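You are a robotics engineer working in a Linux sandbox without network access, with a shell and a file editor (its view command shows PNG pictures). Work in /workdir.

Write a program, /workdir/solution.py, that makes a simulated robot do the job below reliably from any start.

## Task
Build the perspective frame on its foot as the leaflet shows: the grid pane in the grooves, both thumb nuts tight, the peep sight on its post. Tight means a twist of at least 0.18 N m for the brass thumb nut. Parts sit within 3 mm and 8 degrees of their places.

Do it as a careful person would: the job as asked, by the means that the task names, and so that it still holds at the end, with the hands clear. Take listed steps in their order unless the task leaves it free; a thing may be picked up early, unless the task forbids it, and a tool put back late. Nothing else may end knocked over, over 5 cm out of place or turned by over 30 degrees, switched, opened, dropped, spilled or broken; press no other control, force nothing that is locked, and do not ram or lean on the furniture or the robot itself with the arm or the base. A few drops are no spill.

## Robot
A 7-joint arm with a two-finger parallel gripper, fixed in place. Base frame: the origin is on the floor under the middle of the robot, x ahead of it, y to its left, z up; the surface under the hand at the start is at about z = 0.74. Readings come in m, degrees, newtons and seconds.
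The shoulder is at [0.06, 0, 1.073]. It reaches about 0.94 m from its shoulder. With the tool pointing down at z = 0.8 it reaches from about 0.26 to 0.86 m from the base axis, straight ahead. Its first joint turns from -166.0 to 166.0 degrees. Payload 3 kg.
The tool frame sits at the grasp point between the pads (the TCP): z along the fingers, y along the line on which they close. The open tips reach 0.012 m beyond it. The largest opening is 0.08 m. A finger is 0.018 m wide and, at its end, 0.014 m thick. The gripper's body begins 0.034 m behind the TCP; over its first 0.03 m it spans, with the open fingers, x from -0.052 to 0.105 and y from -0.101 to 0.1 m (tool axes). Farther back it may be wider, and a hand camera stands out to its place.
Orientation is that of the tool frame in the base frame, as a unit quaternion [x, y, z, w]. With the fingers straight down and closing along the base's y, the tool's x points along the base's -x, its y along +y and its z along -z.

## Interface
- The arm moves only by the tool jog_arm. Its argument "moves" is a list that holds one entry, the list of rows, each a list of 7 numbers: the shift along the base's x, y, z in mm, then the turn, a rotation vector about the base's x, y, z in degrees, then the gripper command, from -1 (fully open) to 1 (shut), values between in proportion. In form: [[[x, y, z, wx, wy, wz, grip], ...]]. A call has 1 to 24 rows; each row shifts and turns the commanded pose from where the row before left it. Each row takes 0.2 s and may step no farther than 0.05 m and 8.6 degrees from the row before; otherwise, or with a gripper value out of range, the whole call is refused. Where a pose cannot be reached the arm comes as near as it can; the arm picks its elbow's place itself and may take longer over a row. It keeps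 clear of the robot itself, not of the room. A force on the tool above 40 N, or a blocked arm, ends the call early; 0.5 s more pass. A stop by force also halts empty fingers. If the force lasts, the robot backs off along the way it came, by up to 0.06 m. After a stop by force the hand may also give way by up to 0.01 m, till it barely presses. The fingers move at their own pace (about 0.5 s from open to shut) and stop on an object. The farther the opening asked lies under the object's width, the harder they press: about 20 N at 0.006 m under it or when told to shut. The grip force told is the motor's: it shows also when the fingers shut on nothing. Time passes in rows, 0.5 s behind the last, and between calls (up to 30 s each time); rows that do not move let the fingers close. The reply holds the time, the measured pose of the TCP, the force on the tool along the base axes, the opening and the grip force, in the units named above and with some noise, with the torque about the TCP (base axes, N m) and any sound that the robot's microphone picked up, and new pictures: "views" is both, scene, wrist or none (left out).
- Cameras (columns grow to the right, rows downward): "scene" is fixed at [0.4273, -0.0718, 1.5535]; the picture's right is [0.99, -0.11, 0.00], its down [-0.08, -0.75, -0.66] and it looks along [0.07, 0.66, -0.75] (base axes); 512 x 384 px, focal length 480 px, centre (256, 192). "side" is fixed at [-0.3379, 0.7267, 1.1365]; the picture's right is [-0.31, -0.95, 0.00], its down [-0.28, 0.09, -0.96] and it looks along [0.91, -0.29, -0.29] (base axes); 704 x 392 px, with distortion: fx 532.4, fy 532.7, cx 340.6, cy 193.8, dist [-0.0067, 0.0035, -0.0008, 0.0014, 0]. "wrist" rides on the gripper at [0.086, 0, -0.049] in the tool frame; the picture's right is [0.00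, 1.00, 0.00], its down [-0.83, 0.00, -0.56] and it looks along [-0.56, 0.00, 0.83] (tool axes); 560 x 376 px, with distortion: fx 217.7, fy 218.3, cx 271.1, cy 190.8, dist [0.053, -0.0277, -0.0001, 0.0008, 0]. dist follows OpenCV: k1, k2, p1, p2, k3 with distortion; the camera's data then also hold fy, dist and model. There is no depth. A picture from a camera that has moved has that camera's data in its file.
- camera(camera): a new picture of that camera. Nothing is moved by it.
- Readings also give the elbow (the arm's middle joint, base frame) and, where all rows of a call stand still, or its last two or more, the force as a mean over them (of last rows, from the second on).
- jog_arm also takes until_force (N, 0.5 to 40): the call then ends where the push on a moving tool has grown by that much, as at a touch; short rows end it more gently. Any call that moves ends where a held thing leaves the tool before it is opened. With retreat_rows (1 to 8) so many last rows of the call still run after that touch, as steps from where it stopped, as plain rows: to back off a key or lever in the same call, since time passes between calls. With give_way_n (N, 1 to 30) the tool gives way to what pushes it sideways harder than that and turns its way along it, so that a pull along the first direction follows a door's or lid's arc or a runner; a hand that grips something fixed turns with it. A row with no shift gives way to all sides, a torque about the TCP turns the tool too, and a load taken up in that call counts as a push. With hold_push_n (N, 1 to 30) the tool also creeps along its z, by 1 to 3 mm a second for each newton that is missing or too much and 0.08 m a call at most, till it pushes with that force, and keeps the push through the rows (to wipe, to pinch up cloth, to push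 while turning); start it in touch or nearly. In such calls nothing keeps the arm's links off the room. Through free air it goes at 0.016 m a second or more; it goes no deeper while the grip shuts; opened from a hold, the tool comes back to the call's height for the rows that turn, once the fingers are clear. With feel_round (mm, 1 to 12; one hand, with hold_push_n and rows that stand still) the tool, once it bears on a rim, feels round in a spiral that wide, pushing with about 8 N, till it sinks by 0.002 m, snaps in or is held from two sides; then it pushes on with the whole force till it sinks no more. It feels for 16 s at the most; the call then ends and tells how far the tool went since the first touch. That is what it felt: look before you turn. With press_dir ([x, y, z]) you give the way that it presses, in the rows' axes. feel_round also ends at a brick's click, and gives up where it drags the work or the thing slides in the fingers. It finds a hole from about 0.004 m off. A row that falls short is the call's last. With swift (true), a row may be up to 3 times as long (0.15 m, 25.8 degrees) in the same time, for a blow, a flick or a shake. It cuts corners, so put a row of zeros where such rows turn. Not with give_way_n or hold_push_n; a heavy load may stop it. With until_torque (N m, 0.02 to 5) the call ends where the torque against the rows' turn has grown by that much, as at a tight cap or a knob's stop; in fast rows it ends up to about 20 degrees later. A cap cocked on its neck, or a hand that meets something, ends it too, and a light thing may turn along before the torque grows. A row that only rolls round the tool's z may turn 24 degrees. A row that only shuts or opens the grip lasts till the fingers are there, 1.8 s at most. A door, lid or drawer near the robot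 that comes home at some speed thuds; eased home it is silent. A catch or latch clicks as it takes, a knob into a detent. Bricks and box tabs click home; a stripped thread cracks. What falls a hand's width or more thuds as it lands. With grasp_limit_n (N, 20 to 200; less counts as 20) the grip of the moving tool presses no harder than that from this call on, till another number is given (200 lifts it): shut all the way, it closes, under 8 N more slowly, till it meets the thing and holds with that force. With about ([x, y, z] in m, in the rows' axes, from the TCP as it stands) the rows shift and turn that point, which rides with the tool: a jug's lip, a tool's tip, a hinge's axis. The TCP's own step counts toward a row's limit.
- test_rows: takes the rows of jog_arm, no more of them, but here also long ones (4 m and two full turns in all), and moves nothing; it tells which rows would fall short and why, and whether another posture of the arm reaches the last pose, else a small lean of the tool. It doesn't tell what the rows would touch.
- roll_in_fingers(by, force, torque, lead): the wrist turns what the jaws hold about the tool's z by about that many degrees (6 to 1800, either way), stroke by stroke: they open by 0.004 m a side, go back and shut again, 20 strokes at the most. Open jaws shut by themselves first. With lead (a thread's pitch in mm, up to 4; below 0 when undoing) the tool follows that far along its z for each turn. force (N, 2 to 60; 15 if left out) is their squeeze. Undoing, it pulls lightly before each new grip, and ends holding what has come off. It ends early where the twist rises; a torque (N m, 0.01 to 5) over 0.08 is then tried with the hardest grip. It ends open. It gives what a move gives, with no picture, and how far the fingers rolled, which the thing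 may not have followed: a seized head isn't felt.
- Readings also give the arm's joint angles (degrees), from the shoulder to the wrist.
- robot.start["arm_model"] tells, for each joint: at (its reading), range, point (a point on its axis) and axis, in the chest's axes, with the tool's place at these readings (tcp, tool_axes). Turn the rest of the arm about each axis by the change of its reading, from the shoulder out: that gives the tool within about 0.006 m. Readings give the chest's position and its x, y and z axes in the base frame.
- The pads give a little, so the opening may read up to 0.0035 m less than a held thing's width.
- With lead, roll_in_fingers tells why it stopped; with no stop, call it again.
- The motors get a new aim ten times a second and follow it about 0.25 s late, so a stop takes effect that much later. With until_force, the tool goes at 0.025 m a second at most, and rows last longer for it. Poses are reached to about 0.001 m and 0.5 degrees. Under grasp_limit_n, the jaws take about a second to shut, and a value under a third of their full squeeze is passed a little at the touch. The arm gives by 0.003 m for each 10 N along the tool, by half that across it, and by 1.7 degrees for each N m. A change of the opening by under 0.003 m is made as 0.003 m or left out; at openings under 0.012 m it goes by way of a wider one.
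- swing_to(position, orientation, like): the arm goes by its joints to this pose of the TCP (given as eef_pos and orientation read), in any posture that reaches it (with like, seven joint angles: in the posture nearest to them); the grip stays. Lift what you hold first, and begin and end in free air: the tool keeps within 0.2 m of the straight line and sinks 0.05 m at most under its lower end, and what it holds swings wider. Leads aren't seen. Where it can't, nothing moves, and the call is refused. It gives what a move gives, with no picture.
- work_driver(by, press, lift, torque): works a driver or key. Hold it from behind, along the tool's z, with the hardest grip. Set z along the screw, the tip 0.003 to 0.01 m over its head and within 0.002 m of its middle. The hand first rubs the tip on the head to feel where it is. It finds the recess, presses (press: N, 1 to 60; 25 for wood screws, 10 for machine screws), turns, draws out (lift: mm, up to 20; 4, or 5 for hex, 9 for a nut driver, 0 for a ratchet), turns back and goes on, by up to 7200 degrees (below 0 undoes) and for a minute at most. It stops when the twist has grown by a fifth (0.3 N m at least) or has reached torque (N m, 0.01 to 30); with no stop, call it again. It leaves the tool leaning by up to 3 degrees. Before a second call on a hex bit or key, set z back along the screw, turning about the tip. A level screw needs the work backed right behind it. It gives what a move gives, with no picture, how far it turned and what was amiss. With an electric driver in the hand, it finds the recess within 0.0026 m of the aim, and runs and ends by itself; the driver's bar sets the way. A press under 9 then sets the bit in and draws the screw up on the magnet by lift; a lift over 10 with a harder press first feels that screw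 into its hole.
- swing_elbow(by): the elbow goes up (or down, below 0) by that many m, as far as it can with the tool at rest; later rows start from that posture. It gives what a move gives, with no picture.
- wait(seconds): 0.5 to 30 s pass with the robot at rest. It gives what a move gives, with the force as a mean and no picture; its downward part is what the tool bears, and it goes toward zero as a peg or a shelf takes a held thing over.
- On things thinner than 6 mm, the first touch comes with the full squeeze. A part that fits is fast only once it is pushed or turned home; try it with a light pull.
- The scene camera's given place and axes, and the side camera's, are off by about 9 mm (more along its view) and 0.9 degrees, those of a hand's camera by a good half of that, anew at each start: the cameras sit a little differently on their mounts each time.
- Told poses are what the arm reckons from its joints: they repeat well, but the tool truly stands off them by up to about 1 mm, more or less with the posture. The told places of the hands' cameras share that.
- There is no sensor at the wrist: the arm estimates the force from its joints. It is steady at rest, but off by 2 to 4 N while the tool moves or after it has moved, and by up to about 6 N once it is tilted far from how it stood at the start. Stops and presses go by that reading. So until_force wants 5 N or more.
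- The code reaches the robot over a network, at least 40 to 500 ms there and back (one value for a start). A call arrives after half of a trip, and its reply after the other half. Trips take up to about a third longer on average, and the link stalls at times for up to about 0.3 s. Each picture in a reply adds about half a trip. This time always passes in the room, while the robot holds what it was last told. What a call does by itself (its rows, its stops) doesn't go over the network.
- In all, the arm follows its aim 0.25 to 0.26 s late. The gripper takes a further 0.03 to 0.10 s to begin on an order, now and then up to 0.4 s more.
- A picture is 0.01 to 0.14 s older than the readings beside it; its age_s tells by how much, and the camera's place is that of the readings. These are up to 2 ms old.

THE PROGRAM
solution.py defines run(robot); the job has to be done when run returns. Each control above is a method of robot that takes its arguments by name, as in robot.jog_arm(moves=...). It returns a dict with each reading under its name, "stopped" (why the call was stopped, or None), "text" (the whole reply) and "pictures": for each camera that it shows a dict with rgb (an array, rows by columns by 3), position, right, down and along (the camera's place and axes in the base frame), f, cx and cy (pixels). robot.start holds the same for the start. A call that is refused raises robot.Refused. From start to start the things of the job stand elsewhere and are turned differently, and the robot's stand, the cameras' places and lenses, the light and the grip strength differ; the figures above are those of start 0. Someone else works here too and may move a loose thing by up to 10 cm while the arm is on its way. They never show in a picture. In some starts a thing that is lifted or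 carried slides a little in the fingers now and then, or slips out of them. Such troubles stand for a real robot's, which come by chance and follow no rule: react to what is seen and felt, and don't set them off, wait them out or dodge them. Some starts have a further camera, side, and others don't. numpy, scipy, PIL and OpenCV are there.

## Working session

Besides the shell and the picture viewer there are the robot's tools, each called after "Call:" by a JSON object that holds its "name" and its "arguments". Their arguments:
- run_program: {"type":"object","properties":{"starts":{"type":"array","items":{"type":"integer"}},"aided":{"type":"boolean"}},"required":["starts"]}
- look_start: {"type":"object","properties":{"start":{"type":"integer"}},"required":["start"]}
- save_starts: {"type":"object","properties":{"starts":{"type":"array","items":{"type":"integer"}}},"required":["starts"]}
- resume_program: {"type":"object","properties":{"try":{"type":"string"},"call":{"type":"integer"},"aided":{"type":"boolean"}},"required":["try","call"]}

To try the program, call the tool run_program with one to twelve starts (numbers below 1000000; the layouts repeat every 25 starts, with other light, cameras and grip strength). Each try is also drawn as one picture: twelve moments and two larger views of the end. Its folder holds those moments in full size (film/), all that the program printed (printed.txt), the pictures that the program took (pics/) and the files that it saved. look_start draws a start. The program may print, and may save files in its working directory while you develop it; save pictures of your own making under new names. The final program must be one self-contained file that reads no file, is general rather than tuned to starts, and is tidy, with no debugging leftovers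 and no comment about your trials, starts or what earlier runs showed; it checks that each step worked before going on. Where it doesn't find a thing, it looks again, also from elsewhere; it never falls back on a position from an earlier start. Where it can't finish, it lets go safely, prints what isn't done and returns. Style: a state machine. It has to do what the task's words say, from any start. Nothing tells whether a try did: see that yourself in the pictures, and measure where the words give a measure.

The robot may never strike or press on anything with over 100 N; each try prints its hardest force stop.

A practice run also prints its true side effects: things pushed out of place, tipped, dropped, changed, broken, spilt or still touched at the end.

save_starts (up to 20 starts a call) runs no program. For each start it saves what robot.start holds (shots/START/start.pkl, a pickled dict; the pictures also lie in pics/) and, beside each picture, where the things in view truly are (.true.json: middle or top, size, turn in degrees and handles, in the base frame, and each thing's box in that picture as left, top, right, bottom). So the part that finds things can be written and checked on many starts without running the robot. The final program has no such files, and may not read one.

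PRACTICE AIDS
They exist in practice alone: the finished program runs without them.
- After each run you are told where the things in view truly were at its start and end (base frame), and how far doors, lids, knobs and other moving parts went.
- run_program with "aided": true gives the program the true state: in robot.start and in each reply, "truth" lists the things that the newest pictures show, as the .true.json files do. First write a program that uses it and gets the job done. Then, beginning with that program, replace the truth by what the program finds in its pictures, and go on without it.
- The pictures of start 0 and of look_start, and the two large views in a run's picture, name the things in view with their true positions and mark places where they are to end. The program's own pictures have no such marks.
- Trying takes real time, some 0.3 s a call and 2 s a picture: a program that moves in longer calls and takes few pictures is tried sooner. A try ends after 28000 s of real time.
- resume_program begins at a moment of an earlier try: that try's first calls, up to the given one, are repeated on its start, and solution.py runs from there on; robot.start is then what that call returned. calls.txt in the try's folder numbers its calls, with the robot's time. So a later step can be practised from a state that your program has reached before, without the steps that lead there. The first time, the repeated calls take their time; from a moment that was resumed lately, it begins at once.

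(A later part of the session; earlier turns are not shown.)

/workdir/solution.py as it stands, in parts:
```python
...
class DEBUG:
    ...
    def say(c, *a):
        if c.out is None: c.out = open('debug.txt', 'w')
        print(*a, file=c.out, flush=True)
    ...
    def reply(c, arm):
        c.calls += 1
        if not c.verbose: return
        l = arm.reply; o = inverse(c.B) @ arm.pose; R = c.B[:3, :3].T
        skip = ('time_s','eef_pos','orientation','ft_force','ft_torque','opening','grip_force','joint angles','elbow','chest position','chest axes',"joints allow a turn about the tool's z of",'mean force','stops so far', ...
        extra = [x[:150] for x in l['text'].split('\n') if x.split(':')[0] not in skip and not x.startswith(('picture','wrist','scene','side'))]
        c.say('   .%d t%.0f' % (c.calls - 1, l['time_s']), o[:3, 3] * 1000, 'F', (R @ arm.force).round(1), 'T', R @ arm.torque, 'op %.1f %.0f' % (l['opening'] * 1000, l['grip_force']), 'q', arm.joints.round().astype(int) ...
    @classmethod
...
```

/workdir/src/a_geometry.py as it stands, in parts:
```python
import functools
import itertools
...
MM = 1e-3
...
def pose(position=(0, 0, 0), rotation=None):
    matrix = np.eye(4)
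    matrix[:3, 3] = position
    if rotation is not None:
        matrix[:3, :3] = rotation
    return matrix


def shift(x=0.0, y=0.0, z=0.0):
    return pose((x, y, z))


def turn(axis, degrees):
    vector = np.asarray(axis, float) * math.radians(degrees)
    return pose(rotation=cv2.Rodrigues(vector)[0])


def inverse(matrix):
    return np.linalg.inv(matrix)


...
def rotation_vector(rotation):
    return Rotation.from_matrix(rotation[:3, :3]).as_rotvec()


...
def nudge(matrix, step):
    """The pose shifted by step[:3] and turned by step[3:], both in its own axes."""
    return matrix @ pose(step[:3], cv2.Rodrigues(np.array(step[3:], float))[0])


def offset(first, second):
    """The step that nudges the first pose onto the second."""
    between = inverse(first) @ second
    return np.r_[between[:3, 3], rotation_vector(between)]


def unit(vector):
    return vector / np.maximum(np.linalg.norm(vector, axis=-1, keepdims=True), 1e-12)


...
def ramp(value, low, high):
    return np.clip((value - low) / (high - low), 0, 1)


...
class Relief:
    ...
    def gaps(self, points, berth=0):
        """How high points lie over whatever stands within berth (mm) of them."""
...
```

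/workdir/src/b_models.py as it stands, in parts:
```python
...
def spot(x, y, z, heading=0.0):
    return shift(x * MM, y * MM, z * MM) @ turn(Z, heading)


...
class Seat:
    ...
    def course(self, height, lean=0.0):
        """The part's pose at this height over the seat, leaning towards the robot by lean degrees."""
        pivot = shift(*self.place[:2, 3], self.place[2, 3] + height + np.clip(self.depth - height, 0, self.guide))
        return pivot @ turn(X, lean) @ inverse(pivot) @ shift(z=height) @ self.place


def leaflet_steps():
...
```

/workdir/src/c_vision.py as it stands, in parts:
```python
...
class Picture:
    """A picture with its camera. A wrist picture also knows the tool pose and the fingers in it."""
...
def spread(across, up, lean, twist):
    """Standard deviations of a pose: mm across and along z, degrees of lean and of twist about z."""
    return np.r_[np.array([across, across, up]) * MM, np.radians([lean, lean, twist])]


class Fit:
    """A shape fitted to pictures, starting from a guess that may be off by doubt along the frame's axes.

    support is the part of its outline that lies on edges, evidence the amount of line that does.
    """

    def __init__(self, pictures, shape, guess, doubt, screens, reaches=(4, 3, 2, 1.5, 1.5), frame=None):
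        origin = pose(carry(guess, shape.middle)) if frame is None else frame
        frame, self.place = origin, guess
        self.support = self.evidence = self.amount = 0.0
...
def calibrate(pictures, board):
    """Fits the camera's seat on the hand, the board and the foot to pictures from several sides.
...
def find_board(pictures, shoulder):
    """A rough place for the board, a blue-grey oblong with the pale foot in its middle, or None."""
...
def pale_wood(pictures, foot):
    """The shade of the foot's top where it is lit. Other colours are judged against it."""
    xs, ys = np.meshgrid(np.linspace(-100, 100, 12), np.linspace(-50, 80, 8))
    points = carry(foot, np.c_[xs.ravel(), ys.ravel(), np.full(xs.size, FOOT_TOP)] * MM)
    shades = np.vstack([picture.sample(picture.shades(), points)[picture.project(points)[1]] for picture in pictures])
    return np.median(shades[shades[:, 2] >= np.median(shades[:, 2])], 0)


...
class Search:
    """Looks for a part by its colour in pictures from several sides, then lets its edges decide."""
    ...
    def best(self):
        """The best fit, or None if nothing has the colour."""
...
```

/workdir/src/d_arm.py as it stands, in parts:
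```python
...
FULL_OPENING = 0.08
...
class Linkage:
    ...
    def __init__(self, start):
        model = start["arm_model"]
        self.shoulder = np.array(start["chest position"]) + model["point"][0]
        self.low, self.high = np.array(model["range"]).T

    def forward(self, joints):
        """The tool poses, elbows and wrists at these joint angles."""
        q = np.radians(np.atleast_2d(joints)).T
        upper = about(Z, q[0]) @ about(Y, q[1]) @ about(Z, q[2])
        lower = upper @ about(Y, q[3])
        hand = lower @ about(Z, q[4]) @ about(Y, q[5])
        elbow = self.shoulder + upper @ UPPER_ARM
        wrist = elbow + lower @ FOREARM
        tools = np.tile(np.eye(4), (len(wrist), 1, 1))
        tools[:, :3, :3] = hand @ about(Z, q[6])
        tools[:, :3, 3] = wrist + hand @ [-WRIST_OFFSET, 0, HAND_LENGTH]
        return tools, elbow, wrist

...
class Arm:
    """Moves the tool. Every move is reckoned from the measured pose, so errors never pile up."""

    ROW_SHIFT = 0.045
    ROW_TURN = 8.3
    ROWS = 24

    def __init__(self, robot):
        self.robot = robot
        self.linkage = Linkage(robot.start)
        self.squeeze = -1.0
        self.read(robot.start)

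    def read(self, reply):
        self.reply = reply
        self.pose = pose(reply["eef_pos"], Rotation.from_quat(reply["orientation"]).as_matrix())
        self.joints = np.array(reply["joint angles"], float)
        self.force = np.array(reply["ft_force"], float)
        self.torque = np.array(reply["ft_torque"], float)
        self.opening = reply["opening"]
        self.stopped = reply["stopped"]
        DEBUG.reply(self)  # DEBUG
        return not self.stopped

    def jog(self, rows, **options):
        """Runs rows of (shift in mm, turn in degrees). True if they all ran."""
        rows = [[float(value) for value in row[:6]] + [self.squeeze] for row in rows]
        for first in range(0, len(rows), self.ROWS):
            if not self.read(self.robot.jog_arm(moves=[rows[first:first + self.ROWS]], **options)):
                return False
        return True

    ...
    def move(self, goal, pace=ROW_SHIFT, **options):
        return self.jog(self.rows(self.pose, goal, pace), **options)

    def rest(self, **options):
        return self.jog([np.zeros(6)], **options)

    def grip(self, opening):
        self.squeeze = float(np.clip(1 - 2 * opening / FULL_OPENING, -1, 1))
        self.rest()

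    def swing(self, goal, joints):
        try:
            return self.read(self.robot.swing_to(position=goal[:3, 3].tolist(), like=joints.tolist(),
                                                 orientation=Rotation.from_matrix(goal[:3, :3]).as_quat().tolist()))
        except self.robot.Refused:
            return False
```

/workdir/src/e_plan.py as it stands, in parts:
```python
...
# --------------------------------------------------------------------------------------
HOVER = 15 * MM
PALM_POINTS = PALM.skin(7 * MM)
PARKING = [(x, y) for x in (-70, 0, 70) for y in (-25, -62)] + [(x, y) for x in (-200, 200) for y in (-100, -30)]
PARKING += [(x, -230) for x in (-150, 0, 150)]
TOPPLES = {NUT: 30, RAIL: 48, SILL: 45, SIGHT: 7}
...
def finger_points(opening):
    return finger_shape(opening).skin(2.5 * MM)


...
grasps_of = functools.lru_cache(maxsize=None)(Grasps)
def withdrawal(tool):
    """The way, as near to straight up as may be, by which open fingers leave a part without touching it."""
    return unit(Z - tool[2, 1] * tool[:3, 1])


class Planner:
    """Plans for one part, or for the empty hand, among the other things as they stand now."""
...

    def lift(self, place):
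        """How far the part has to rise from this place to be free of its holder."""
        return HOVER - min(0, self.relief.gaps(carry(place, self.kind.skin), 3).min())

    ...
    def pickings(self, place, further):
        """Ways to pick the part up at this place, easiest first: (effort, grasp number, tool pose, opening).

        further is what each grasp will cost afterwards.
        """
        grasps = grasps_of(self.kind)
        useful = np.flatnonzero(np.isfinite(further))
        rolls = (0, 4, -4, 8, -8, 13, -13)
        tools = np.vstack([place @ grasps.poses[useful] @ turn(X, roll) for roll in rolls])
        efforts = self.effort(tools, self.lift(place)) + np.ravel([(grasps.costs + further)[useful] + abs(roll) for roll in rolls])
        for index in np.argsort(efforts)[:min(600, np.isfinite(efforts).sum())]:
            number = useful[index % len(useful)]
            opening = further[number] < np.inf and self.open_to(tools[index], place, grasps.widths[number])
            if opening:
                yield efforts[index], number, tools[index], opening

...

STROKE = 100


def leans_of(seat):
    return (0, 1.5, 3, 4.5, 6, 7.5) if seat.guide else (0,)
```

```bash
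cd /workdir && python - <<'E'
s=open('src/e_plan.py').read()
s=s.replace('''HOVER = 15 * MM
''','''HOVER = 15 * MM
APPROACH = 45 * MM
STROKE = 100
''').replace('''STROKE = 100


def leans_of''','''def leans_of''')
s=s.replace('''efforts = self.effort(tools, self.lift(place)) +''','''efforts = self.effort(tools, max(APPROACH, self.lift(place))) +''')
s=s.replace('''    def lift(self, place):''','''    def within_reach(self, tool):
        """The pose, drawn towards the shoulder as far as it takes to reach it, and its posture; None if it can't be."""
        inward = unit((self.linkage.shoulder - tool[:3, 3]) * [1, 1, 0])
        tools = np.array([pose(inward * way * MM) @ tool for way in range(0, 151, 10)])
        joints, strain = self.linkage.posture(tools)
        index = np.argmin(strain + np.arange(len(tools)) / 2)
        return (tools[index], joints[index]) if np.isfinite(strain[index]) else None

    def free(self, tools, cloud, berth):
        return self.relief.gaps(carry(tools, cloud), berth).min() > berth * MM / 2

    def route(self, start, joints, goal, load):
        """A way to the goal: straight up, a swing of the joints, straight down. load: points that ride along.

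        Returns the poses before and after the swing and the posture after it, or None.
        """
        cloud = np.vstack([PALM_POINTS[::2], finger_points(FULL_OPENING)[::9], finger_points(0.02)[::9], load])
        goal_joints, strain = self.linkage.posture(goal)
        if not np.isfinite(strain[0]):
            return None
        rises = (0, 0.03, 0.07, 0.12, 0.18, 0.25)
        ends = [[(end, posture) if rise == 0 else self.within_reach(shift(z=rise) @ end) for rise in rises]
                for end, posture in ((start, joints), (goal, goal_joints[0]))]
        for first, last in sorted(itertools.product(range(len(rises)), repeat=2), key=sum):
            if not ends[0][first] or not ends[1][last]:
                continue
            (top, top_joints), (over, over_joints) = ends[0][first], ends[1][last]
            if max(abs(top_joints[6] - joints[6]), abs(over_joints[6] - goal_joints[0, 6])) > 100:
                continue
            swing = self.linkage.forward(np.linspace(top_joints, over_joints, 25))[0]
            legs = [np.linspace(low, high, 12)[2:] for low, high in ((start, top), (goal, over))]
            if self.free(swing, cloud, 16) and all(self.free(leg, cloud, 2) for leg in legs):
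                return top, over, over_joints
        return None

    def viewpoints(self, point, count, seen_from=()):
        """Tool poses from which the camera has a clear view of the point, from sides as different as may be."""
        tools = np.array([pose(point) @ turn(Z, heading) @ turn(Y, pitch) @ POINTING_DOWN @ shift(z=-distance * MM)
                          for heading in range(0, 360, 20) for pitch in (15, -5, -22) for distance in (100, 150)])
        eyes = (tools @ CAMERA_MOUNT)[:, :3, 3]
        rays = point + np.linspace(0.15, 1, 30)[:, None, None] * (eyes - point)
        costs = self.effort(tools, 0) + np.linalg.norm(eyes - point, axis=1) / 0.05 + 8 * (self.relief.gaps(rays, 5).min(0) < 0)
        costs[self.relief.gaps(carry(tools, np.vstack([PALM_POINTS[::2], finger_points(FULL_OPENING)[::9]])), 16).min(1) < HOVER] = np.inf
        directions, used, chosen = unit(eyes - point), [unit(eye - point) for eye in seen_from], []
        for _ in range(count):
            total = costs + sum(12 * ramp(directions @ direction, 0.5, 1) for direction in used)
            if np.isfinite(total.min()):
                chosen.append(tools[total.argmin()])
                used.append(directions[total.argmin()])
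        return chosen

    def lift(self, place):''')
open('src/e_plan.py','w').write(s)

s=open('src/d_arm.py').read()
old=s[s.index("    def rest(self, **options):"):s.index("    def grip(self")]
new='''    def creep(self, goal, **options):
        """A move that makes up for the lag seen in the one before it, which went the same way."""
        aim = pose(goal[:3, 3] - self.lag[:3], cv2.Rodrigues(-self.lag[3:])[0] @ goal[:3, :3])
        arrived = self.move(aim, **options)
        if arrived:
            lag = np.r_[self.pose[:3, 3] - aim[:3, 3], rotation_vector(self.pose @ inverse(aim))]
            self.lag = np.clip(lag, -self.MOST_LAG, self.MOST_LAG)
        DEBUG.say('      miss', DEBUG.B[:3, :3].T @ (self.pose[:3, 3] - goal[:3, 3]) * 1000, DEBUG.B[:3, :3].T @ np.degrees(rotation_vector(self.pose @ inverse(goal))), 'lag', DEBUG.B[:3, :3].T @ self.lag[:3] * 1000, DEBUG.B[:3, :3].T @ np.degrees(self.lag[3:]))  # DEBUG
        return arrived

    def rest(self, **options):
        return self.jog([np.zeros(6)], **options)

'''
s=s.replace(old,new)
s=s.replace('''    ROWS = 24
''','''    ROWS = 24
    MOST_LAG = spread(1.2, 1.2, 0.7, 0.7)
''').replace('''        self.squeeze = -1.0
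''','''        self.squeeze = -1.0
        self.lag = np.zeros(6)
''').replace('''    def swing(self, goal, joints):
''','''    def swing(self, goal, joints):
        self.lag = np.zeros(6)
''')
open('src/d_arm.py','w').write(s)
E
cat > src/f_job.py <<'E'


# --------------------------------------------------------------------------------------
# The job, as a state machine. Each state does one thing, checks it, and names the next state
# --------------------------------------------------------------------------------------
SURVEY_VIEWS = [(-110, -70, 250, 10, 0), (-250, -110, 250, 90, 12), (-130, -40, 250, 175, 0), (0, -70, 240, 235, 18),
                (70, -40, 240, 180, 12), (280, -100, 240, 165, 0), (230, -120, 240, 90, 15), (0, -130, 240, 90, -18),
                (130, -90, 240, 10, 0)]
FOUND = 0.48
TIGHT = 0.25


class Setback(Exception):
    """A step did not go as it should."""


class Part:
    def __init__(self, kind):
        self.kind = kind
        self.place = None
        self.seat = None
        self.pictures = []


class Bench:
    """Where everything is believed to be. A part whose place is None is in the hand, or not found yet."""

    def __init__(self):
        self.board = self.foot = None
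        self.parts = [Part(kind) for kind in (STILE, STILE, PANE, POST, SILL, RAIL, NUT, NUT, SIGHT)]

    def things(self, without=None):
        things = [(BOARD, self.board), (FOOT, self.foot), (ROOM, self.board)]
        return things + [(part.kind.shape, part.place) for part in self.parts if part is not without and part.place is not None]

    def move_foot(self, foot):
        for part in self.parts:
            if part.seat:
                part.place = foot @ inverse(self.foot) @ part.place
        self.foot = foot


class Job:
    def __init__(self, robot):
        self.robot = robot
        self.arm = Arm(robot)
        self.bench = Bench()
        self.seats = leaflet_steps()
        self.mount, self.pale = CAMERA_MOUNT, None
        self.seat = self.part = self.hold = self.width = None
        self.tries = collections.Counter()

    def run(self):
        state = self.survey
        while state:
            DEBUG.state(self, state)  # DEBUG
            try:
                state = state()
            except (Setback, self.robot.Refused) as setback:
                DEBUG.say('SETBACK', setback)  # DEBUG
                self.tries[self.seat] += 1
                state = self.recover if self.tries[self.seat] < 3 else None

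    # ---- moving and looking ----
    def planner(self, part=None):
        return Planner(self.arm.linkage, self.bench, part)

    def check_hold(self):
        if self.hold is not None and self.arm.opening < self.width - max(2 * MM, min(5 * MM, self.width / 2)):
            self.hold = None
            raise Setback(f"the {self.part.kind.name} slipped out of the fingers")

    def expect(self, arrived):
        self.check_hold()
        if not arrived:
            raise Setback(f"the hand was stopped: {self.arm.stopped}")

    def travel(self, goal):
        """Takes the hand, and what it holds, to the goal over everything in the way."""
        arm = self.arm
        load = np.zeros((0, 3)) if self.hold is None else carry(inverse(self.hold), self.part.kind.skin)
        way = offset(arm.pose, goal)
        if np.linalg.norm(way[:3]) > 12 * MM or np.linalg.norm(way[3:]) > 0.1:
            route = self.planner().route(arm.pose, arm.joints, goal, load)
            if route is None:
                raise Setback("no free way")
            top, over, joints = route
            if top is not arm.pose:
                self.expect(arm.move(top))
            self.expect(arm.swing(over, joints))
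            if over is goal:
                return
        self.expect(arm.move(goal))

    def look(self):
        self.arm.rest(views="wrist")
        self.check_hold()
        DEBUG.picture(self)  # DEBUG
        return Picture(self.arm.reply["pictures"]["wrist"], self.arm, self.mount)

    def look_from(self, tools):
        pictures = []
        for tool in tools:
            self.travel(tool)
            pictures.append(self.look())
        return pictures

    def overview(self):
        planner = self.planner()
        views = [planner.within_reach(self.bench.board @ spot(x, y, z, heading) @ turn(Y, pitch) @ POINTING_DOWN)
                 for x, y, z, heading, pitch in SURVEY_VIEWS]
        return self.look_from([view[0] for view in views if view])

    def search(self, part, pictures):
        """Looks for the part in these pictures: where it was, in its holder, then anywhere."""
        bench, kind = self.bench, part.kind
        things = bench.things(part)
        guesses = [] if part.place is None else [part.place]
        taken = [other.place[:3, 3] for other in bench.parts if other is not part and other.place is not None]
        guesses += [bench.board @ holder for holder in HOLDERS.get(kind, ())
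                    if all(np.linalg.norm((bench.board @ holder)[:3, 3] - other) > 0.02 for other in taken)]
        part.place, part.pictures = None, pictures
        for guess in guesses if kind in HOLDERS else ():
            fit = Fit(pictures, kind.shape, guess, spread(1.5, 1, 1.5, 3), things)
            DEBUG.say('  holder', kind.name, '%.2f' % fit.support, DEBUG.where(fit.place, kind))  # DEBUG
            if fit.support > 0.55:
                part.place = fit.place
                return True
        fit = kind.colour != "grid" and Search(pictures, kind, self.pale, things, bench.board).best()
        DEBUG.say('  search', kind.name, fit and ('%.2f' % fit.merit, DEBUG.where(fit.place, kind)))  # DEBUG
        if fit and fit.merit > FOUND:
            part.place = fit.place
        return part.place is not None

    def measure_hold(self, picture, doubt):
        """Finds in the picture just how the part sits in the fingers."""
        shape, tool, things = self.part.kind.shape, picture.tool, self.bench.things()
        guess = tool @ inverse(self.hold)
        fit = Fit([picture], shape, guess, doubt, things, (6, 4, 3, 2, 1.5, 1.5), tool)
        if fit.support < 0.55:
            slips = [shift(x * MM, 0, z * MM) @ turn(Y, pitch) for x, z in ((0, 0), (4, 0), (-4, 0), (0, 4), (0, 8))
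                     for pitch in (0, 5, -5, 11, -11, 18, -18, 27, -27)]
            other = max((Fit([picture], shape, tool @ slip @ inverse(self.hold), HOLD_DOUBT * 2, things, (6, 4, 3, 2, 1.5, 1.5), tool)
                         for slip in slips), key=lambda other: other.support)
            if other.support > fit.support + 0.15:
                fit = other
        DEBUG.say('  hold %.2f' % fit.support, DEBUG.step(offset(tool, fit.place @ self.hold)))  # DEBUG
        DEBUG.fit(picture, [(shape, fit.place)])  # DEBUG
        if fit.support > 0.3:
            self.hold = inverse(fit.place) @ tool

    def measure_foot(self, picture):
        bench = self.bench
        screens = [thing for thing in bench.things() if thing[0] is not FOOT]
        if self.hold is not None:
            screens.append((self.part.kind.shape, picture.tool @ inverse(self.hold)))
        fit = Fit([picture], FOOT, bench.foot, spread(0.6, 0.3, 0.05, 0.1), screens, (3, 2, 1.5, 1.5), picture.tool)
        DEBUG.say('  foot %.2f %.0f' % (fit.support, fit.amount), DEBUG.step(offset(bench.foot @ self.seat.place, fit.place @ self.seat.place)))  # DEBUG
        DEBUG.fit(picture, [(FOOT, fit.place)])  # DEBUG
        if fit.support > 0.5:
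            bench.move_foot(fit.place)

    # ---- states ----
    def survey(self):
        arm, bench = self.arm, self.bench
        bench.board = bench.foot = find_board([Picture(self.robot.start["pictures"]["scene"])], arm.linkage.shoulder)
        pictures = self.overview()
        self.mount, bench.board, bench.foot, support = calibrate(pictures, find_board(pictures, arm.linkage.shoulder))
        DEBUG.B = bench.board  # DEBUG
        DEBUG.say('calibration %.2f' % support, DEBUG.step(offset(CAMERA_MOUNT, self.mount)))  # DEBUG
        self.pale = pale_wood(pictures, bench.foot)
        for part in bench.parts:
            self.search(part, pictures)
        return self.choose

    def choose(self):
        done = [part.seat for part in self.bench.parts]
        self.seat = next((seat for seat in self.seats if seat not in done), None)
        if self.seat is None:
            return self.finish
        loose = [part for part in self.bench.parts if part.kind is self.seat.kind and not part.seat]
        self.part = min(loose, key=lambda part: np.inf if part.place is None else np.linalg.norm(part.place[:3, 3] - self.arm.linkage.shoulder))
        return self.find if self.part.place is None else self.pick

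    def find(self):
        """Looks for the part from close by where it was, then from further off."""
        part = self.part
        self.arm.grip(FULL_OPENING)
        if part.place is not None:
            centre = carry(part.place, part.kind.shape.middle)
            if self.search(part, self.look_from(self.planner(part).viewpoints(centre, 3))):
                return self.pick
        if self.search(part, self.overview()):
            return self.pick
        raise Setback(f"the {part.kind.name} is nowhere to be seen")

    def pick(self):
        arm, part, planner = self.arm, self.part, self.planner(self.part)
        picking = planner.picking(part.place, self.seat)
        if picking is None:
            raise Setback(f"no way to grasp the {part.kind.name}")
        effort, number, tool, opening = picking
        grasp, width = inverse(part.place) @ tool, grasps_of(part.kind).widths[number]
        DEBUG.say('  picking %.1f' % effort, DEBUG.where(tool), 'grasp', grasp[:3, 3] * 1000, width, opening)  # DEBUG
        back = pose(withdrawal(tool) * APPROACH)
        self.travel(back @ tool)
        arm.grip(opening)
        picture = self.look()
        things = self.bench.things(part)
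        fit = Fit([picture] + part.pictures, part.kind.shape, part.place, spread(1, 0.5, 1, 2), things, (3, 2, 1.5, 1.5))
        close = Fit([picture], part.kind.shape, fit.place, spread(0.7, 0.3, 0.5, 1), things, (3, 2, 1.5, 1.5))
        DEBUG.say('  refit %.2f %.2f' % (fit.support, close.support), DEBUG.step(offset(part.place, fit.place)), DEBUG.step(offset(fit.place, close.place)))  # DEBUG
        DEBUG.fit(picture, [(part.kind.shape, close.place)])  # DEBUG
        if close.support < 0.35 and len(part.pictures) != 3:
            return self.find
        part.place = close.place if close.support > 0.5 else fit.place
        tool = part.place @ grasp
        arm.lag = np.zeros(6)
        self.expect(arm.creep(pose(withdrawal(tool) * 18 * MM) @ tool))
        self.expect(arm.creep(tool, until_force=10))
        arm.grip(0)
        DEBUG.say('  opening', arm.opening * 1000)  # DEBUG
        if not -4 * MM < arm.opening - width < 4 * MM or arm.opening < 1.5 * MM:
            arm.grip(opening)
            self.expect(arm.move(back @ arm.pose))
            raise Setback(f"the fingers missed the {part.kind.name}")
        miss = offset(tool, arm.pose) * [1, 0, 1, 0, 1, 0]
        self.hold, self.width = nudge(grasps_of(part.kind).poses[number], miss), arm.opening
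        roll = abs(offset(grasps_of(part.kind).poses[number], grasp)[3])
        lift = max(APPROACH, planner.lift(part.place))
        self.origin, part.place = part.place, None
        self.expect(arm.move(shift(z=lift) @ arm.pose, until_force=20))
        self.measure_hold(self.look(), HOLD_DOUBT + [0, 0, 0, roll, 0, 0])
        return self.carry

    def carry(self):
        """Takes the held part to just over its seat, or to a parking place if it can't be seated like this."""
        planner = self.planner(self.part)
        seating = planner.seating(self.seat, self.hold, self.width)
        if seating is None:
            return self.park
        _, self.twin, self.lean, self.release = seating
        DEBUG.say('  seating', seating[0], self.lean, self.release)  # DEBUG
        self.travel(self.aim(self.seat.depth + HOVER))
        return self.insert

    def aim(self, height, aside=(0, 0)):
        return self.bench.foot @ shift(*aside) @ self.seat.course(height, self.lean) @ self.twin @ self.hold

    def height(self):
        return (self.arm.pose - self.aim(0))[2, 3]

    def park(self):
        arm, part = self.arm, self.part
        parking = self.planner(part).parking(self.seat, self.hold, self.width)
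        if parking is None:
            raise Setback(f"no place to set the {part.kind.name} down")
        _, place, tool, opening = parking
        DEBUG.say('  parking', DEBUG.where(tool), DEBUG.where(place, part.kind))  # DEBUG
        self.travel(shift(z=30 * MM) @ tool)
        self.expect(arm.move(shift(z=8 * MM) @ tool))
        arm.move(tool, until_force=6)
        self.let_go(opening)
        part.place = place
        return self.find

    def let_go(self, opening):
        self.hold = None
        self.arm.grip(opening)
        self.expect(self.arm.move(pose(withdrawal(self.arm.pose) * APPROACH) @ self.arm.pose))

    def insert(self):
        arm, seat = self.arm, self.seat
        picture = self.look()
        self.measure_hold(picture, HOLD_DOUBT)
        self.measure_foot(picture)
        arm.lag = np.zeros(6)
        for height in (10, 6, 2):
            self.expect(arm.creep(self.aim(seat.depth + height * MM), until_force=8))
        heights = [h for h in (seat.depth - 6 * MM, seat.depth - 16 * MM, seat.depth / 2) if h > 5 * MM]
        for height in sorted(heights, reverse=True) + [-3 * MM]:
            if not arm.creep(self.aim(height), until_force=max(7, seat.press)):
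                break
        self.check_hold()
        DEBUG.say('  height %.1f' % (self.height() * 1000))  # DEBUG
        if seat.kind is NUT:
            return self.tighten
        if self.height() > 1.5 * MM:
            picture = self.look()
            self.measure_hold(picture, HOLD_DOUBT)
            self.measure_foot(picture)
            arm.jog([np.zeros(6)] * 3, hold_push_n=10, feel_round=2, press_dir=[0, 0, -1])
            DEBUG.say('  felt: height %.1f' % (self.height() * 1000), DEBUG.step(offset(self.aim(self.height()), arm.pose)))  # DEBUG
            if self.height() > 1.5 * MM:
                self.expect(arm.move(shift(z=seat.depth + HOVER - self.height()) @ arm.pose))
                self.tries[seat] += 1
                if self.tries[seat] < 3:
                    return self.insert
                raise Setback(f"{seat.name} does not go in")
        self.let_go(self.release)
        return self.inspect

    def tighten(self):
        arm = self.arm
        self.hold = None
        for _ in range(4):
            arm.read(self.robot.roll_in_fingers(by=1800, force=15, torque=TIGHT, lead=1))
            DEBUG.say(arm.reply["text"][:600])  # DEBUG
            if "rose to the torque" in arm.reply["text"]:
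                break
        self.let_go(self.release)
        return self.inspect

    def inspect(self):
        """Checks in a picture that the part is in its seat."""
        part, bench = self.part, self.bench
        picture = self.look()
        self.measure_foot(picture)
        place = bench.foot @ self.seat.place @ self.twin
        fit = Fit([picture], part.kind.shape, place, spread(1, 1, 1, 2), bench.things())
        DEBUG.say('  inspect %.2f' % fit.support, DEBUG.step(offset(place, fit.place)))  # DEBUG
        DEBUG.fit(picture, [(part.kind.shape, fit.place)])  # DEBUG
        part.place, part.seat = fit.place, self.seat
        return self.choose

    def recover(self):
        if self.hold is not None:
            return self.carry
        self.arm.move(shift(z=30 * MM) @ self.arm.pose, until_force=10)
        return self.find

    def finish(self):
        self.arm.move(shift(z=80 * MM) @ self.arm.pose)
        return None


HOLD_DOUBT = np.r_[np.array([1.2, 0.4, 0.8]) * MM, np.radians([1.0, 2.5, 0.7])]


def run(robot):
    job = Job(robot)
    try:  # DEBUG
        job.run()  # DEBUG
    finally:  # DEBUG
        DEBUG.save()  # DEBUG
E
sed -i 's/^import functools/import collections\nimport functools/' src/a_geometry.py
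cat > dbg.py <<'E'
import pickle, time, sys, os
np.set_printoptions(precision=2, suppress=True, linewidth=220)
class DEBUG:
    B = np.eye(4); log = []; verbose = True; out = None; calls = 0; pics = 0; last = {}; fits = []
    @classmethod
    def say(c, *a):
        if c.out is None: c.out = open('debug.txt', 'w')
        print(*a, file=c.out, flush=True)
    @classmethod
    def reply(c, arm):
        c.calls += 1
        if not c.verbose: return
        l = arm.reply; o = inverse(c.B) @ arm.pose; R = c.B[:3, :3].T
        skip = ('time_s','eef_pos','orientation','ft_force','ft_torque','opening','grip_force','joint angles','elbow','chest position','chest axes',"joints allow a turn about the tool's z of",'mean force','stops so far','truth')
        extra = [x[:200] for x in l['text'].split('\n') if x.split(':')[0] not in skip and not x.startswith(('picture','wrist','scene','side'))]
        c.say('   .%d t%.0f' % (c.calls - 1, l['time_s']), (o[:3, 3] * 1000).round(1), 'F', (R @ arm.force).round(1), 'T', R @ arm.torque, 'op %.1f %.0f' % (l['opening'] * 1000, l['grip_force']), 'q', arm.joints.round().astype(int), (l['stopped'] or '')[:90], extra or '')
    @classmethod
    def step(c, s): return '[%.2f %.2f %.2f | %.2f %.2f %.2f]' % (*(s[:3] * 1000), *np.degrees(s[3:]))
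    @classmethod
    def where(c, T, kind=None):
        T = inverse(c.B) @ T; p = T[:3, 3] if kind is None else carry(T, kind.shape.middle)
        return '(%.1f,%.1f,%.1f) z%s x%.0f' % (*(p * 1000), T[:3, 2].round(2), np.degrees(np.arctan2(T[1, 0], T[0, 0])))
    @classmethod
    def state(c, job, state): c.say('==', state.__name__, job.seat and job.seat.name, 'call', c.calls - 1)
    @classmethod
    def picture(c, job):
        r = job.arm.reply; c.pics += 1
        c.log.append(dict(call=c.calls - 1, reply={k: r[k] for k in ('pictures', 'eef_pos', 'orientation', 'opening', 'truth') if k in r}, mount=job.mount, hold=job.hold, seat=job.seat and job.seat.name, board=job.bench.board, foot=job.bench.foot, pale=job.pale, parts=[(p.kind.name, p.place, bool(p.seat)) for p in job.bench.parts], fits=[]))
        if job.pale is not None:
            for t in r.get('truth', []):
                p = carry(inverse(c.B), np.array(t['centre'])) * 1000; old = c.last.setdefault(t['name'], [])
                if 'board' not in t['name'] and all(np.linalg.norm(p - q) > 1.6 for q in old):
                    old.append(p); c.say('      truth', t['name'], p.round(1), 'yaw %.0f tilt %d' % ((t['yaw'] + 225) % 360 - 180, t['tilt']))
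    @classmethod
    def fit(c, picture, things):
        names = {k.shape: k.name for k in (SILL, RAIL, STILE, PANE, NUT, POST, SIGHT)}
        if c.log: c.log[-1]['fits'] += [(names.get(s, 'foot'), T) for s, T in things]
    @classmethod
    def save(c):
        pickle.dump(c.log, open('log.pkl', 'wb'))
E
cat > build.sh <<'E'
#!/bin/bash
cd /workdir
cat src/a_geometry.py dbg.py src/[b-z]_*.py > solution.py && python -c "import solution"
E
chmod +x build.sh && ./build.sh
```

```text
(no output)
```

Call:
{"name": "run_program", "arguments": {"starts": [6,19], "aided": true}}

```text
start 6: the program ran to its end; ended at 128 s after 54 calls; force stops 0; side effects: pf sill is still touched; picture: runs/010_start6/film.png
truly, at the start (base frame, m): lipped sill middle [0.449, 0.605, 0.761], turned 45.0 degrees; head rail middle [0.403, 0.651, 0.758], turned 45.0 degrees; grooved stile middle [0.32, 0.663, 0.807], turned -45.0 degrees; grooved stile middle [0.391, 0.734, 0.807], turned -45.0 degrees; grid pane middle [0.803, 0.378, 0.81], turned -45.0 degrees; sight post middle [0.711, 0.343, 0.791], turned -45.0 degrees; peep sight middle [0.738, 0.192, 0.774], turned -85.0 degrees; brass thumb nut middle [0.763, 0.235, 0.759], turned -175.0 degrees; brass thumb nut middle [0.55, 0.318, 0.759], turned -22.0 degrees
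truly, at the end (base frame, m): lipped sill middle [0.61, 0.53, 0.94], turned 135.0 degrees; head rail middle [0.403, 0.651, 0.758], turned 45.0 degrees; grooved stile middle [0.32, 0.663, 0.807], turned -45.0 degrees; grooved stile middle [0.391, 0.734, 0.807], turned -45.0 degrees; grid pane middle [0.803, 0.378, 0.81], turned -45.0 degrees; sight post middle [0.711, 0.343, 0.791], turned -45.0 degrees; peep sight middle [0.738, 0.192, 0.774], turned -85.0 degrees; brass thumb nut middle [0.763, 0.235, 0.759], turned -175.0 degrees; brass thumb nut middle [0.55, 0.318, 0.759], turned -22.0 degrees; frame foot middle [0.568, 0.483, 0.838], turned -45.0 degrees; frame parts board middle [0.569, 0.484, 0.757], turned -45.0 degrees; perspective frame leaflet middle [0.749, 0.684, 0.873], turned -45.0 degrees

start 19: the program ran to its end; ended at 146 s after 63 calls; force stops 0; side effects: none; picture: runs/010_start19/film.png
truly, at the start (base frame, m): lipped sill middle [0.414, 0.64, 0.761], turned 45.0 degrees; head rail middle [0.368, 0.686, 0.758], turned 45.0 degrees; grooved stile middle [0.285, 0.698, 0.807], turned -45.0 degrees; grooved stile middle [0.355, 0.769, 0.807], turned -45.0 degrees; grid pane middle [0.767, 0.414, 0.81], turned -45.0 degrees; sight post middle [0.675, 0.378, 0.791], turned -45.0 degrees; peep sight middle [0.506, 0.33, 0.774], turned -125.0 degrees; brass thumb nut middle [0.774, 0.349, 0.759], turned 40.0 degrees; brass thumb nut middle [0.721, 0.241, 0.759], turned 138.0 degrees
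truly, at the end (base frame, m): lipped sill middle [0.515, 0.503, 0.785], turned 165.0 degrees; head rail middle [0.368, 0.686, 0.758], turned 45.0 degrees; grooved stile middle [0.285, 0.698, 0.807], turned -45.0 degrees; grooved stile middle [0.355, 0.769, 0.807], turned -45.0 degrees; grid pane middle [0.767, 0.414, 0.81], turned -45.0 degrees; sight post middle [0.675, 0.378, 0.791], turned -45.0 degrees; peep sight middle [0.506, 0.33, 0.774], turned -125.0 degrees; brass thumb nut middle [0.774, 0.349, 0.759], turned 40.0 degrees; brass thumb nut middle [0.721, 0.241, 0.759], turned 138.0 degrees; frame foot middle [0.534, 0.52, 0.835], turned -45.0 degrees; frame parts board middle [0.534, 0.52, 0.757], turned -45.0 degrees; perspective frame leaflet middle [0.721, 0.707, 0.873], turned -45.0 degrees
```

```bash
cd /workdir && grep -v '^   \.[0-9] \|^   \.1[0-8] ' runs/010_start6/debug.txt | cut -c1-200
```

```text
== survey None call 0
calibration 0.81 [3.93 -1.54 -7.14 | -0.02 0.32 -0.17]
  holder stile 0.73 (-302.7,50.0,67.8) z[0. 0. 1.] x0
  holder stile 0.78 (-302.7,-50.2,67.6) z[ 0.01 -0.    1.  ] x0
  holder grid pane 0.66 (240.1,90.7,71.5) z[-0.  0.  1.] x-0
  holder post 0.69 (200.2,-0.4,51.5) z[-0. -0.  1.] x1
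  search sill ('0.75', '(-169.6,-0.1,21.5) z[-0. -0.  1.] x90')
  search head rail ('0.95', '(-234.5,-0.5,19.1) z[ 0. -0.  1.] x-90')
  search thumb nut ('0.77', '(104.2,-131.2,19.5) z[-0. -0.  1.] x116')
  search thumb nut ('0.77', '(313.0,-38.7,19.3) z[ 0.01 -0.02  1.  ] x-29')
  search peep sight ('0.80', '(326.1,-88.1,34.4) z[-0. -0.  1.] x-40')
== choose None call 18
== pick the sill call 18
  picking 1.5 (-169.6,-28.6,26.4) z[ 0.  0. -1.] x90 grasp [-28.5  -0.   14. ] 0.0268 0.045
   .19 t67 [-169.7  -28.7  141.1] F [-0.3 -1.8  0.2] T [ 0.23 -0.13 -0.08] op 80.2 0 q [  55   37    3   93   -3   49 -166]  
   .20 t68 [-169.   -28.2   73. ] F [-0.9 -2.6 -1.8] T [ 0.27 -0.13  0.06] op 80.2 0 q [  54   44    4   92   -4   43 -165]  
   .21 t69 [-169.5  -28.5   71.4] F [-1.4 -2.5 -2.2] T [ 0.13 -0.4  -0.12] op 44.8 0 q [  54   44    4   92   -4   44 -165]  
   .22 t70 [-169.5  -28.5   71.5] F [-1.6 -2.4 -2.2] T [ 0.11 -0.42 -0.12] op 44.8 0 q [  54   44    4   92   -4   44 -165]  
      truth lipped sill [-170.    -0.    21.1] yaw 90 tilt 0
      truth head rail [-235.1   -0.1   18.1] yaw 90 tilt 0
      truth grooved stile [-302.2  -50.3   67.1] yaw 0 tilt 0
      truth grooved stile [-302.3   50.1   67.1] yaw 0 tilt 0
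      truth grid pane [240.8  89.9  70.1] yaw 0 tilt 0
      truth sight post [200.5   0.1  51.1] yaw 0 tilt 0
      truth peep sight [326.4 -87.5  34.1] yaw -40 tilt 0
      truth brass thumb nut [313.6 -39.4  19.1] yaw -130 tilt 0
      truth brass thumb nut [ 104.4 -131.4   19.1] yaw 23 tilt 0
      truth frame foot [ 0.4 -0.7 95.1] yaw 0 tilt 0
      truth perspective frame leaflet [-13.9 268.  133.1] yaw 0 tilt 0
  refit 0.65 0.57 [-0.20 -0.47 0.39 | -1.23 -0.03 -0.02] [-0.08 -0.29 0.05 | -0.06 0.37 0.00]
   .23 t71 [-169.5  -29.    45.8] F [ 1.2 -0.8 -2.8] T [ 0.02 -0.05 -0.03] op 44.8 0 q [  57   48    2   91   -4   42 -164]  
      miss [ 0.09 -0.26  0.71] [-0.13 -0.21 -0.04] lag [ 0.09 -0.26  0.71] [-0.13 -0.21 -0.04]
   .24 t72 [-169.1  -28.9   26.2] F [-0.4 -1.6 -1.4] T [ 0.15 -0.09  0.01] op 44.8 0 q [  56   50    2   90   -4   41 -165]  
      miss [ 0.01 -0.19 -0.89] [ 0.05  0.21 -0.04] lag [ 0.1  -0.46 -0.18] [-0.08  0.   -0.08]
   .25 t73 [-169.2  -28.9   26.3] F [-0.3 -1.8 -1.6] T [ 0.22 -0.05  0.08] op 26.2 43 q [  56   50    2   90   -4   40 -165]  
  opening 26.200000000000003
   .26 t75 [-169.   -28.2   70.9] F [-1.3 -1.7 -1.4] T [ 0.13 -0.26 -0.1 ] op 26.2 43 q [  56   45    3   92   -4   44 -164]  
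   .27 t76 [-169.1  -28.2   70.7] F [-1.2 -1.5 -1.3] T [ 0.12 -0.25 -0.1 ] op 26.2 43 q [  56   45    3   92   -4   44 -164]  
      truth lipped sill [-169.3    0.7   66.1] yaw 90 tilt 0
  hold 0.54 [-1.65 0.51 -0.32 | -0.05 0.11 -0.13]
== carry the sill call 27
  seating 2.0908062716459535e-05 0 0.036
   .28 t78 [-168.6  -28.7  250.7] F [-1.6 -1.3 -2. ] T [ 0.08 -0.13 -0.03] op 26.2 42 q [  55   29    4   89   -3   62 -165]  
   .29 t85 [ 27.4  59.1 206.3] F [-0.8 -1.1 -2.5] T [ 0.08 -0.3  -0.02] op 26.2 43 q [42 48  0 65  0 68 87]  
== insert the sill call 29
   .30 t86 [ 27.6  59.1 206.6] F [-0.8 -1.1 -2.3] T [ 0.06 -0.25 -0.05] op 26.2 43 q [42 48  0 65  0 68 87]  
      truth lipped sill [ -1.1  58.7 202.1] yaw -180 tilt 1
  hold 0.56 [-0.85 0.04 0.34 | 0.58 0.04 -0.03]
  foot 0.92 82 [0.25 -0.10 -0.05 | -0.00 -0.01 -0.04]
   .31 t87 [ 25.9  58.6 201.9] F [-1.6 -1.8 -1.7] T [ 0.3  -0.51  0.07] op 26.2 44 q [42 47  0 66  0 66 87]  
      miss [-0.64 -0.27  0.12] [-0.01  0.18  0.23] lag [-0.64 -0.27  0.12] [-0.01  0.18  0.23]
   .32 t88 [ 27.4  59.1 197.3] F [-0.5 -2.2 -1.8] T [ 0.13 -0.16  0.13] op 26.2 43 q [42 48  0 66  0 65 87]  
      miss [ 0.84  0.22 -0.48] [-0.01  0.18 -0.38] lag [ 0.2  -0.05 -0.36] [-0.01  0.35 -0.15]
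   .33 t88 [ 26.8  58.7 194.4] F [-1.4 -0.3 -1.1] T [ 0.13 -0.45  0.01] op 26.2 43 q [42 48  0 67  0 65 87]  
      miss [ 0.21 -0.13  0.62] [-0.02 -0.7   0.12] lag [ 0.41 -0.19  0.26] [-0.03 -0.34 -0.03]
   .34 t89 [ 25.9  59.4 191.7] F [ 0.  -2.3  0.3] T [ 0.19 -0.01 -0.01] op 26.2 43 q [42 48  0 67  0 64 87] stopped in row 1: the force on the tool changed by as much as was asked; the commanded pos [
      miss [-0.64  0.57  5.92] [ 0.21 -0.35  0.23] lag [ 0.41 -0.19  0.26] [-0.03 -0.34 -0.03]
  height 141.9
   .35 t90 [ 25.9  59.4 191.7] F [ 0.1 -1.8 -0.3] T [ 0.21 -0.08 -0.06] op 26.2 43 q [42 48  0 67  0 64 87]  
      truth lipped sill [ -3.2  59.4 187.1] yaw -180 tilt 0
  hold 0.51 [-0.17 -0.01 0.08 | 0.08 0.15 0.00]
  foot 0.93 80 [0.10 0.35 -0.12 | 0.01 -0.00 -0.01]
   .36 t97 [ 29.3  59.9 182.3] F [-1.4 -1.  -1.1] T [ 0.17 -0.42  0.06] op 26.2 43 q [42 48  0 68  0 63 87] stopped in row 3: it sank and bears again, or is held from two sides; the commanded pose i [
  felt: height 132.6 [-2.75 0.74 0.01 | -0.53 -0.28 -0.24]
   .37 t98 [ 29.8  59.8 206.7] F [-0.5 -1.9 -3.2] T [-0.08 -0.08 -0.16] op 26.2 43 q [42 47  0 67  0 65 87]  
== insert the sill call 37
   .38 t99 [ 29.8  59.9 206.5] F [-0.6 -1.9 -3. ] T [-0.08 -0.1  -0.17] op 26.2 44 q [42 47  0 67  0 65 87]  
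      truth lipped sill [  1.1  59.4 201.1] yaw -180 tilt 1
  hold 0.55 [-1.03 -0.07 0.06 | -0.36 0.23 0.12]
  foot 0.93 80 [0.21 -0.14 0.02 | -0.01 -0.01 -0.01]
   .39 t100 [ 25.4  59.1 201.6] F [-0.9 -2.5 -1.4] T [ 0.18 -0.28  0.06] op 26.2 43 q [42 48  0 66  0 66 87]  
      miss [-0.29  0.01 -0.21] [ 0.   -0.29  0.13] lag [-0.29  0.01 -0.21] [ 0.   -0.29  0.13]
   .40 t100 [ 25.7  59.  198.7] F [-1.5 -2.2 -1.5] T [ 0.09 -0.26 -0.06] op 26.2 43 q [42 48  0 66  0 66 87]  
      miss [-0.01 -0.13  0.89] [-0.13  0.64 -0.49] lag [-0.3  -0.12  0.67] [-0.13  0.35 -0.36]
   .41 t101 [ 26.4  59.6 192.4] F [-0.1 -1.5 -1.8] T [ 0.04 -0.14 -0.08] op 26.2 42 q [42 48  0 67  0 65 87]  
      miss [ 0.7   0.44 -1.41] [ 0.19 -0.46  0.38] lag [ 0.4   0.32 -0.74] [ 0.06 -0.11  0.03]
   .42 t102 [ 25.2  59.6 191.9] F [ 0.4 -2.  -0.3] T [ 0.2  -0.13 -0.06] op 26.2 43 q [42 48  0 67  0 65 87] stopped in row 1: the force on the tool changed by as much as was asked; the commanded pos 
      miss [-0.51  0.5   6.09] [ 0.36 -0.27  0.39] lag [ 0.4   0.32 -0.74] [ 0.06 -0.11  0.03]
  height 142.1
   .43 t103 [ 25.2  59.6 191.9] F [ 0.4 -1.5 -0.4] T [ 0.21  0.01 -0.05] op 26.2 43 q [42 48  0 67  0 65 87]  
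  hold 0.54 [0.64 0.08 -0.08 | 0.10 0.07 -0.08]
  foot 0.92 80 [-0.34 -0.19 -0.12 | -0.00 0.01 -0.04]
   .44 t110 [ 28.   60.1 177.4] F [-2.5 -2.5 -1.2] T [ 0.23 -0.35  0.03] op 26.2 43 q [43 49 -1 67 -1 64 88] stopped in row 3: it sank and bears again, or is held from two sides; the commanded pose i 
  felt: height 127.8 [-1.98 1.22 0.02 | -0.01 -1.68 -0.37]
   .45 t111 [ 27.1  58.2 196. ] F [ -4.4  -4.1 -18.1] T [ 0.14 -0.52  0.21] op 26.2 42 q [43 48 -1 66 -1 66 87]  
== insert the sill call 45
   .46 t112 [ 26.8  58.3 196.4] F [ -5.1  -4.  -17.1] T [ 0.13 -0.56  0.2 ] op 26.2 43 q [43 48 -1 66 -2 66 87]  
      truth lipped sill [ -0.4  58.  186.1] yaw -179 tilt 11
      truth frame foot [ 1.1 -1.4 97.1] yaw 0 tilt 2
  hold 0.57 [-3.78 -0.12 -0.37 | -0.78 -8.99 0.04]
  foot 0.73 98 [1.16 0.26 0.09 | 0.01 -0.03 0.10]
   .47 t114 [ 24.2  58.9 201.2] F [ -0.2  -4.7 -17.6] T [ 0.18 -0.46  0.28] op 26.2 43 q [38 49  3 63  6 69 82]  
      miss [ 0.9  -0.32 -0.71] [-0.21 -0.14  0.49] lag [ 0.9  -0.32 -0.71] [-0.21 -0.14  0.49]
   .48 t114 [ 24.   58.5 200.7] F [  2.3  -8.1 -14.9] T [-0.2  -0.3   0.76] op 26.2 43 q [38 49  4 64  7 68 83]  
      miss [ 0.75 -0.74  2.79] [ 0.05  0.36 -0.05] lag [ 1.14 -0.55  1.2 ] [-0.16  0.22  0.44]
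   .49 t115 [ 21.3  61.3 196.2] F [  1.6  -4.6 -10.1] T [-0.23 -0.06  0.44] op 26.2 43 q [38 49  3 64  7 68 84]  
      miss [-2.01  2.01  2.29] [ 0.37  0.02 -0.95] lag [-0.55  1.15  1.2 ] [ 0.21  0.24 -0.51]
   .50 t116 [ 22.7  60.8 191. ] F [-2.5 -1.  -0.5] T [0.1  0.14 0.06] op 26.2 43 q [38 50  4 64  7 67 83]  
      miss [-0.6   1.58  5.09] [ 0.44  0.54 -0.48] lag [-0.06  1.64  1.2 ] [ 0.43  0.56 -0.7 ]
   .51 t118 [ 24.7  59.9 183.7] F [ 0.4 -3.4 -1.4] T [ 0.23 -0.05  0.12] op 26.2 43 q [38 50  3 65  6 66 83] stopped in row 1: the force on the tool changed by as much as was asked; the commanded pos 
      miss [1.38 0.59 7.79] [ 0.41 -0.49  0.08] lag [-0.06  1.64  1.2 ] [ 0.43  0.56 -0.7 ]
  height 133.8
   .52 t118 [ 25.2  59.1 183.8] F [ 1.7 -0.6 -1.6] T [ 0.17 -0.06  0.03] op 26.2 43 q [38 50  3 65  6 66 82]  
      truth lipped sill [ -3.9  58.7 175.1] yaw -180 tilt 6
      truth frame foot [-1.7  0.  99.1] yaw 0 tilt 1
  hold 0.67 [1.23 0.06 1.73 | -2.11 -5.15 -0.31]
  foot 0.49 145 [-0.08 -0.45 -0.17 | -0.02 -0.04 -0.14]
   .53 t127 [ 25.5  60.7 148.3] F [ 0.  -1.8 -1.6] T [ 0.22 -0.13 -0.07] op 26.2 42 q [38 53  4 65  7 64 81] stopped in row 3: it sank and bears again, or is held from two sides; the commanded pose i 
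  felt: height 97.0 [-0.57 1.43 -0.20 | -2.20 -4.38 -0.61]
   .54 t128 [ 25.4  60.9 208.1] F [ 0.2 -1.9 -3. ] T [ 0.13  0.   -0.22] op 26.2 43 q [37 49  4 62  7 70 82]  
SETBACK the sill does not go in
```

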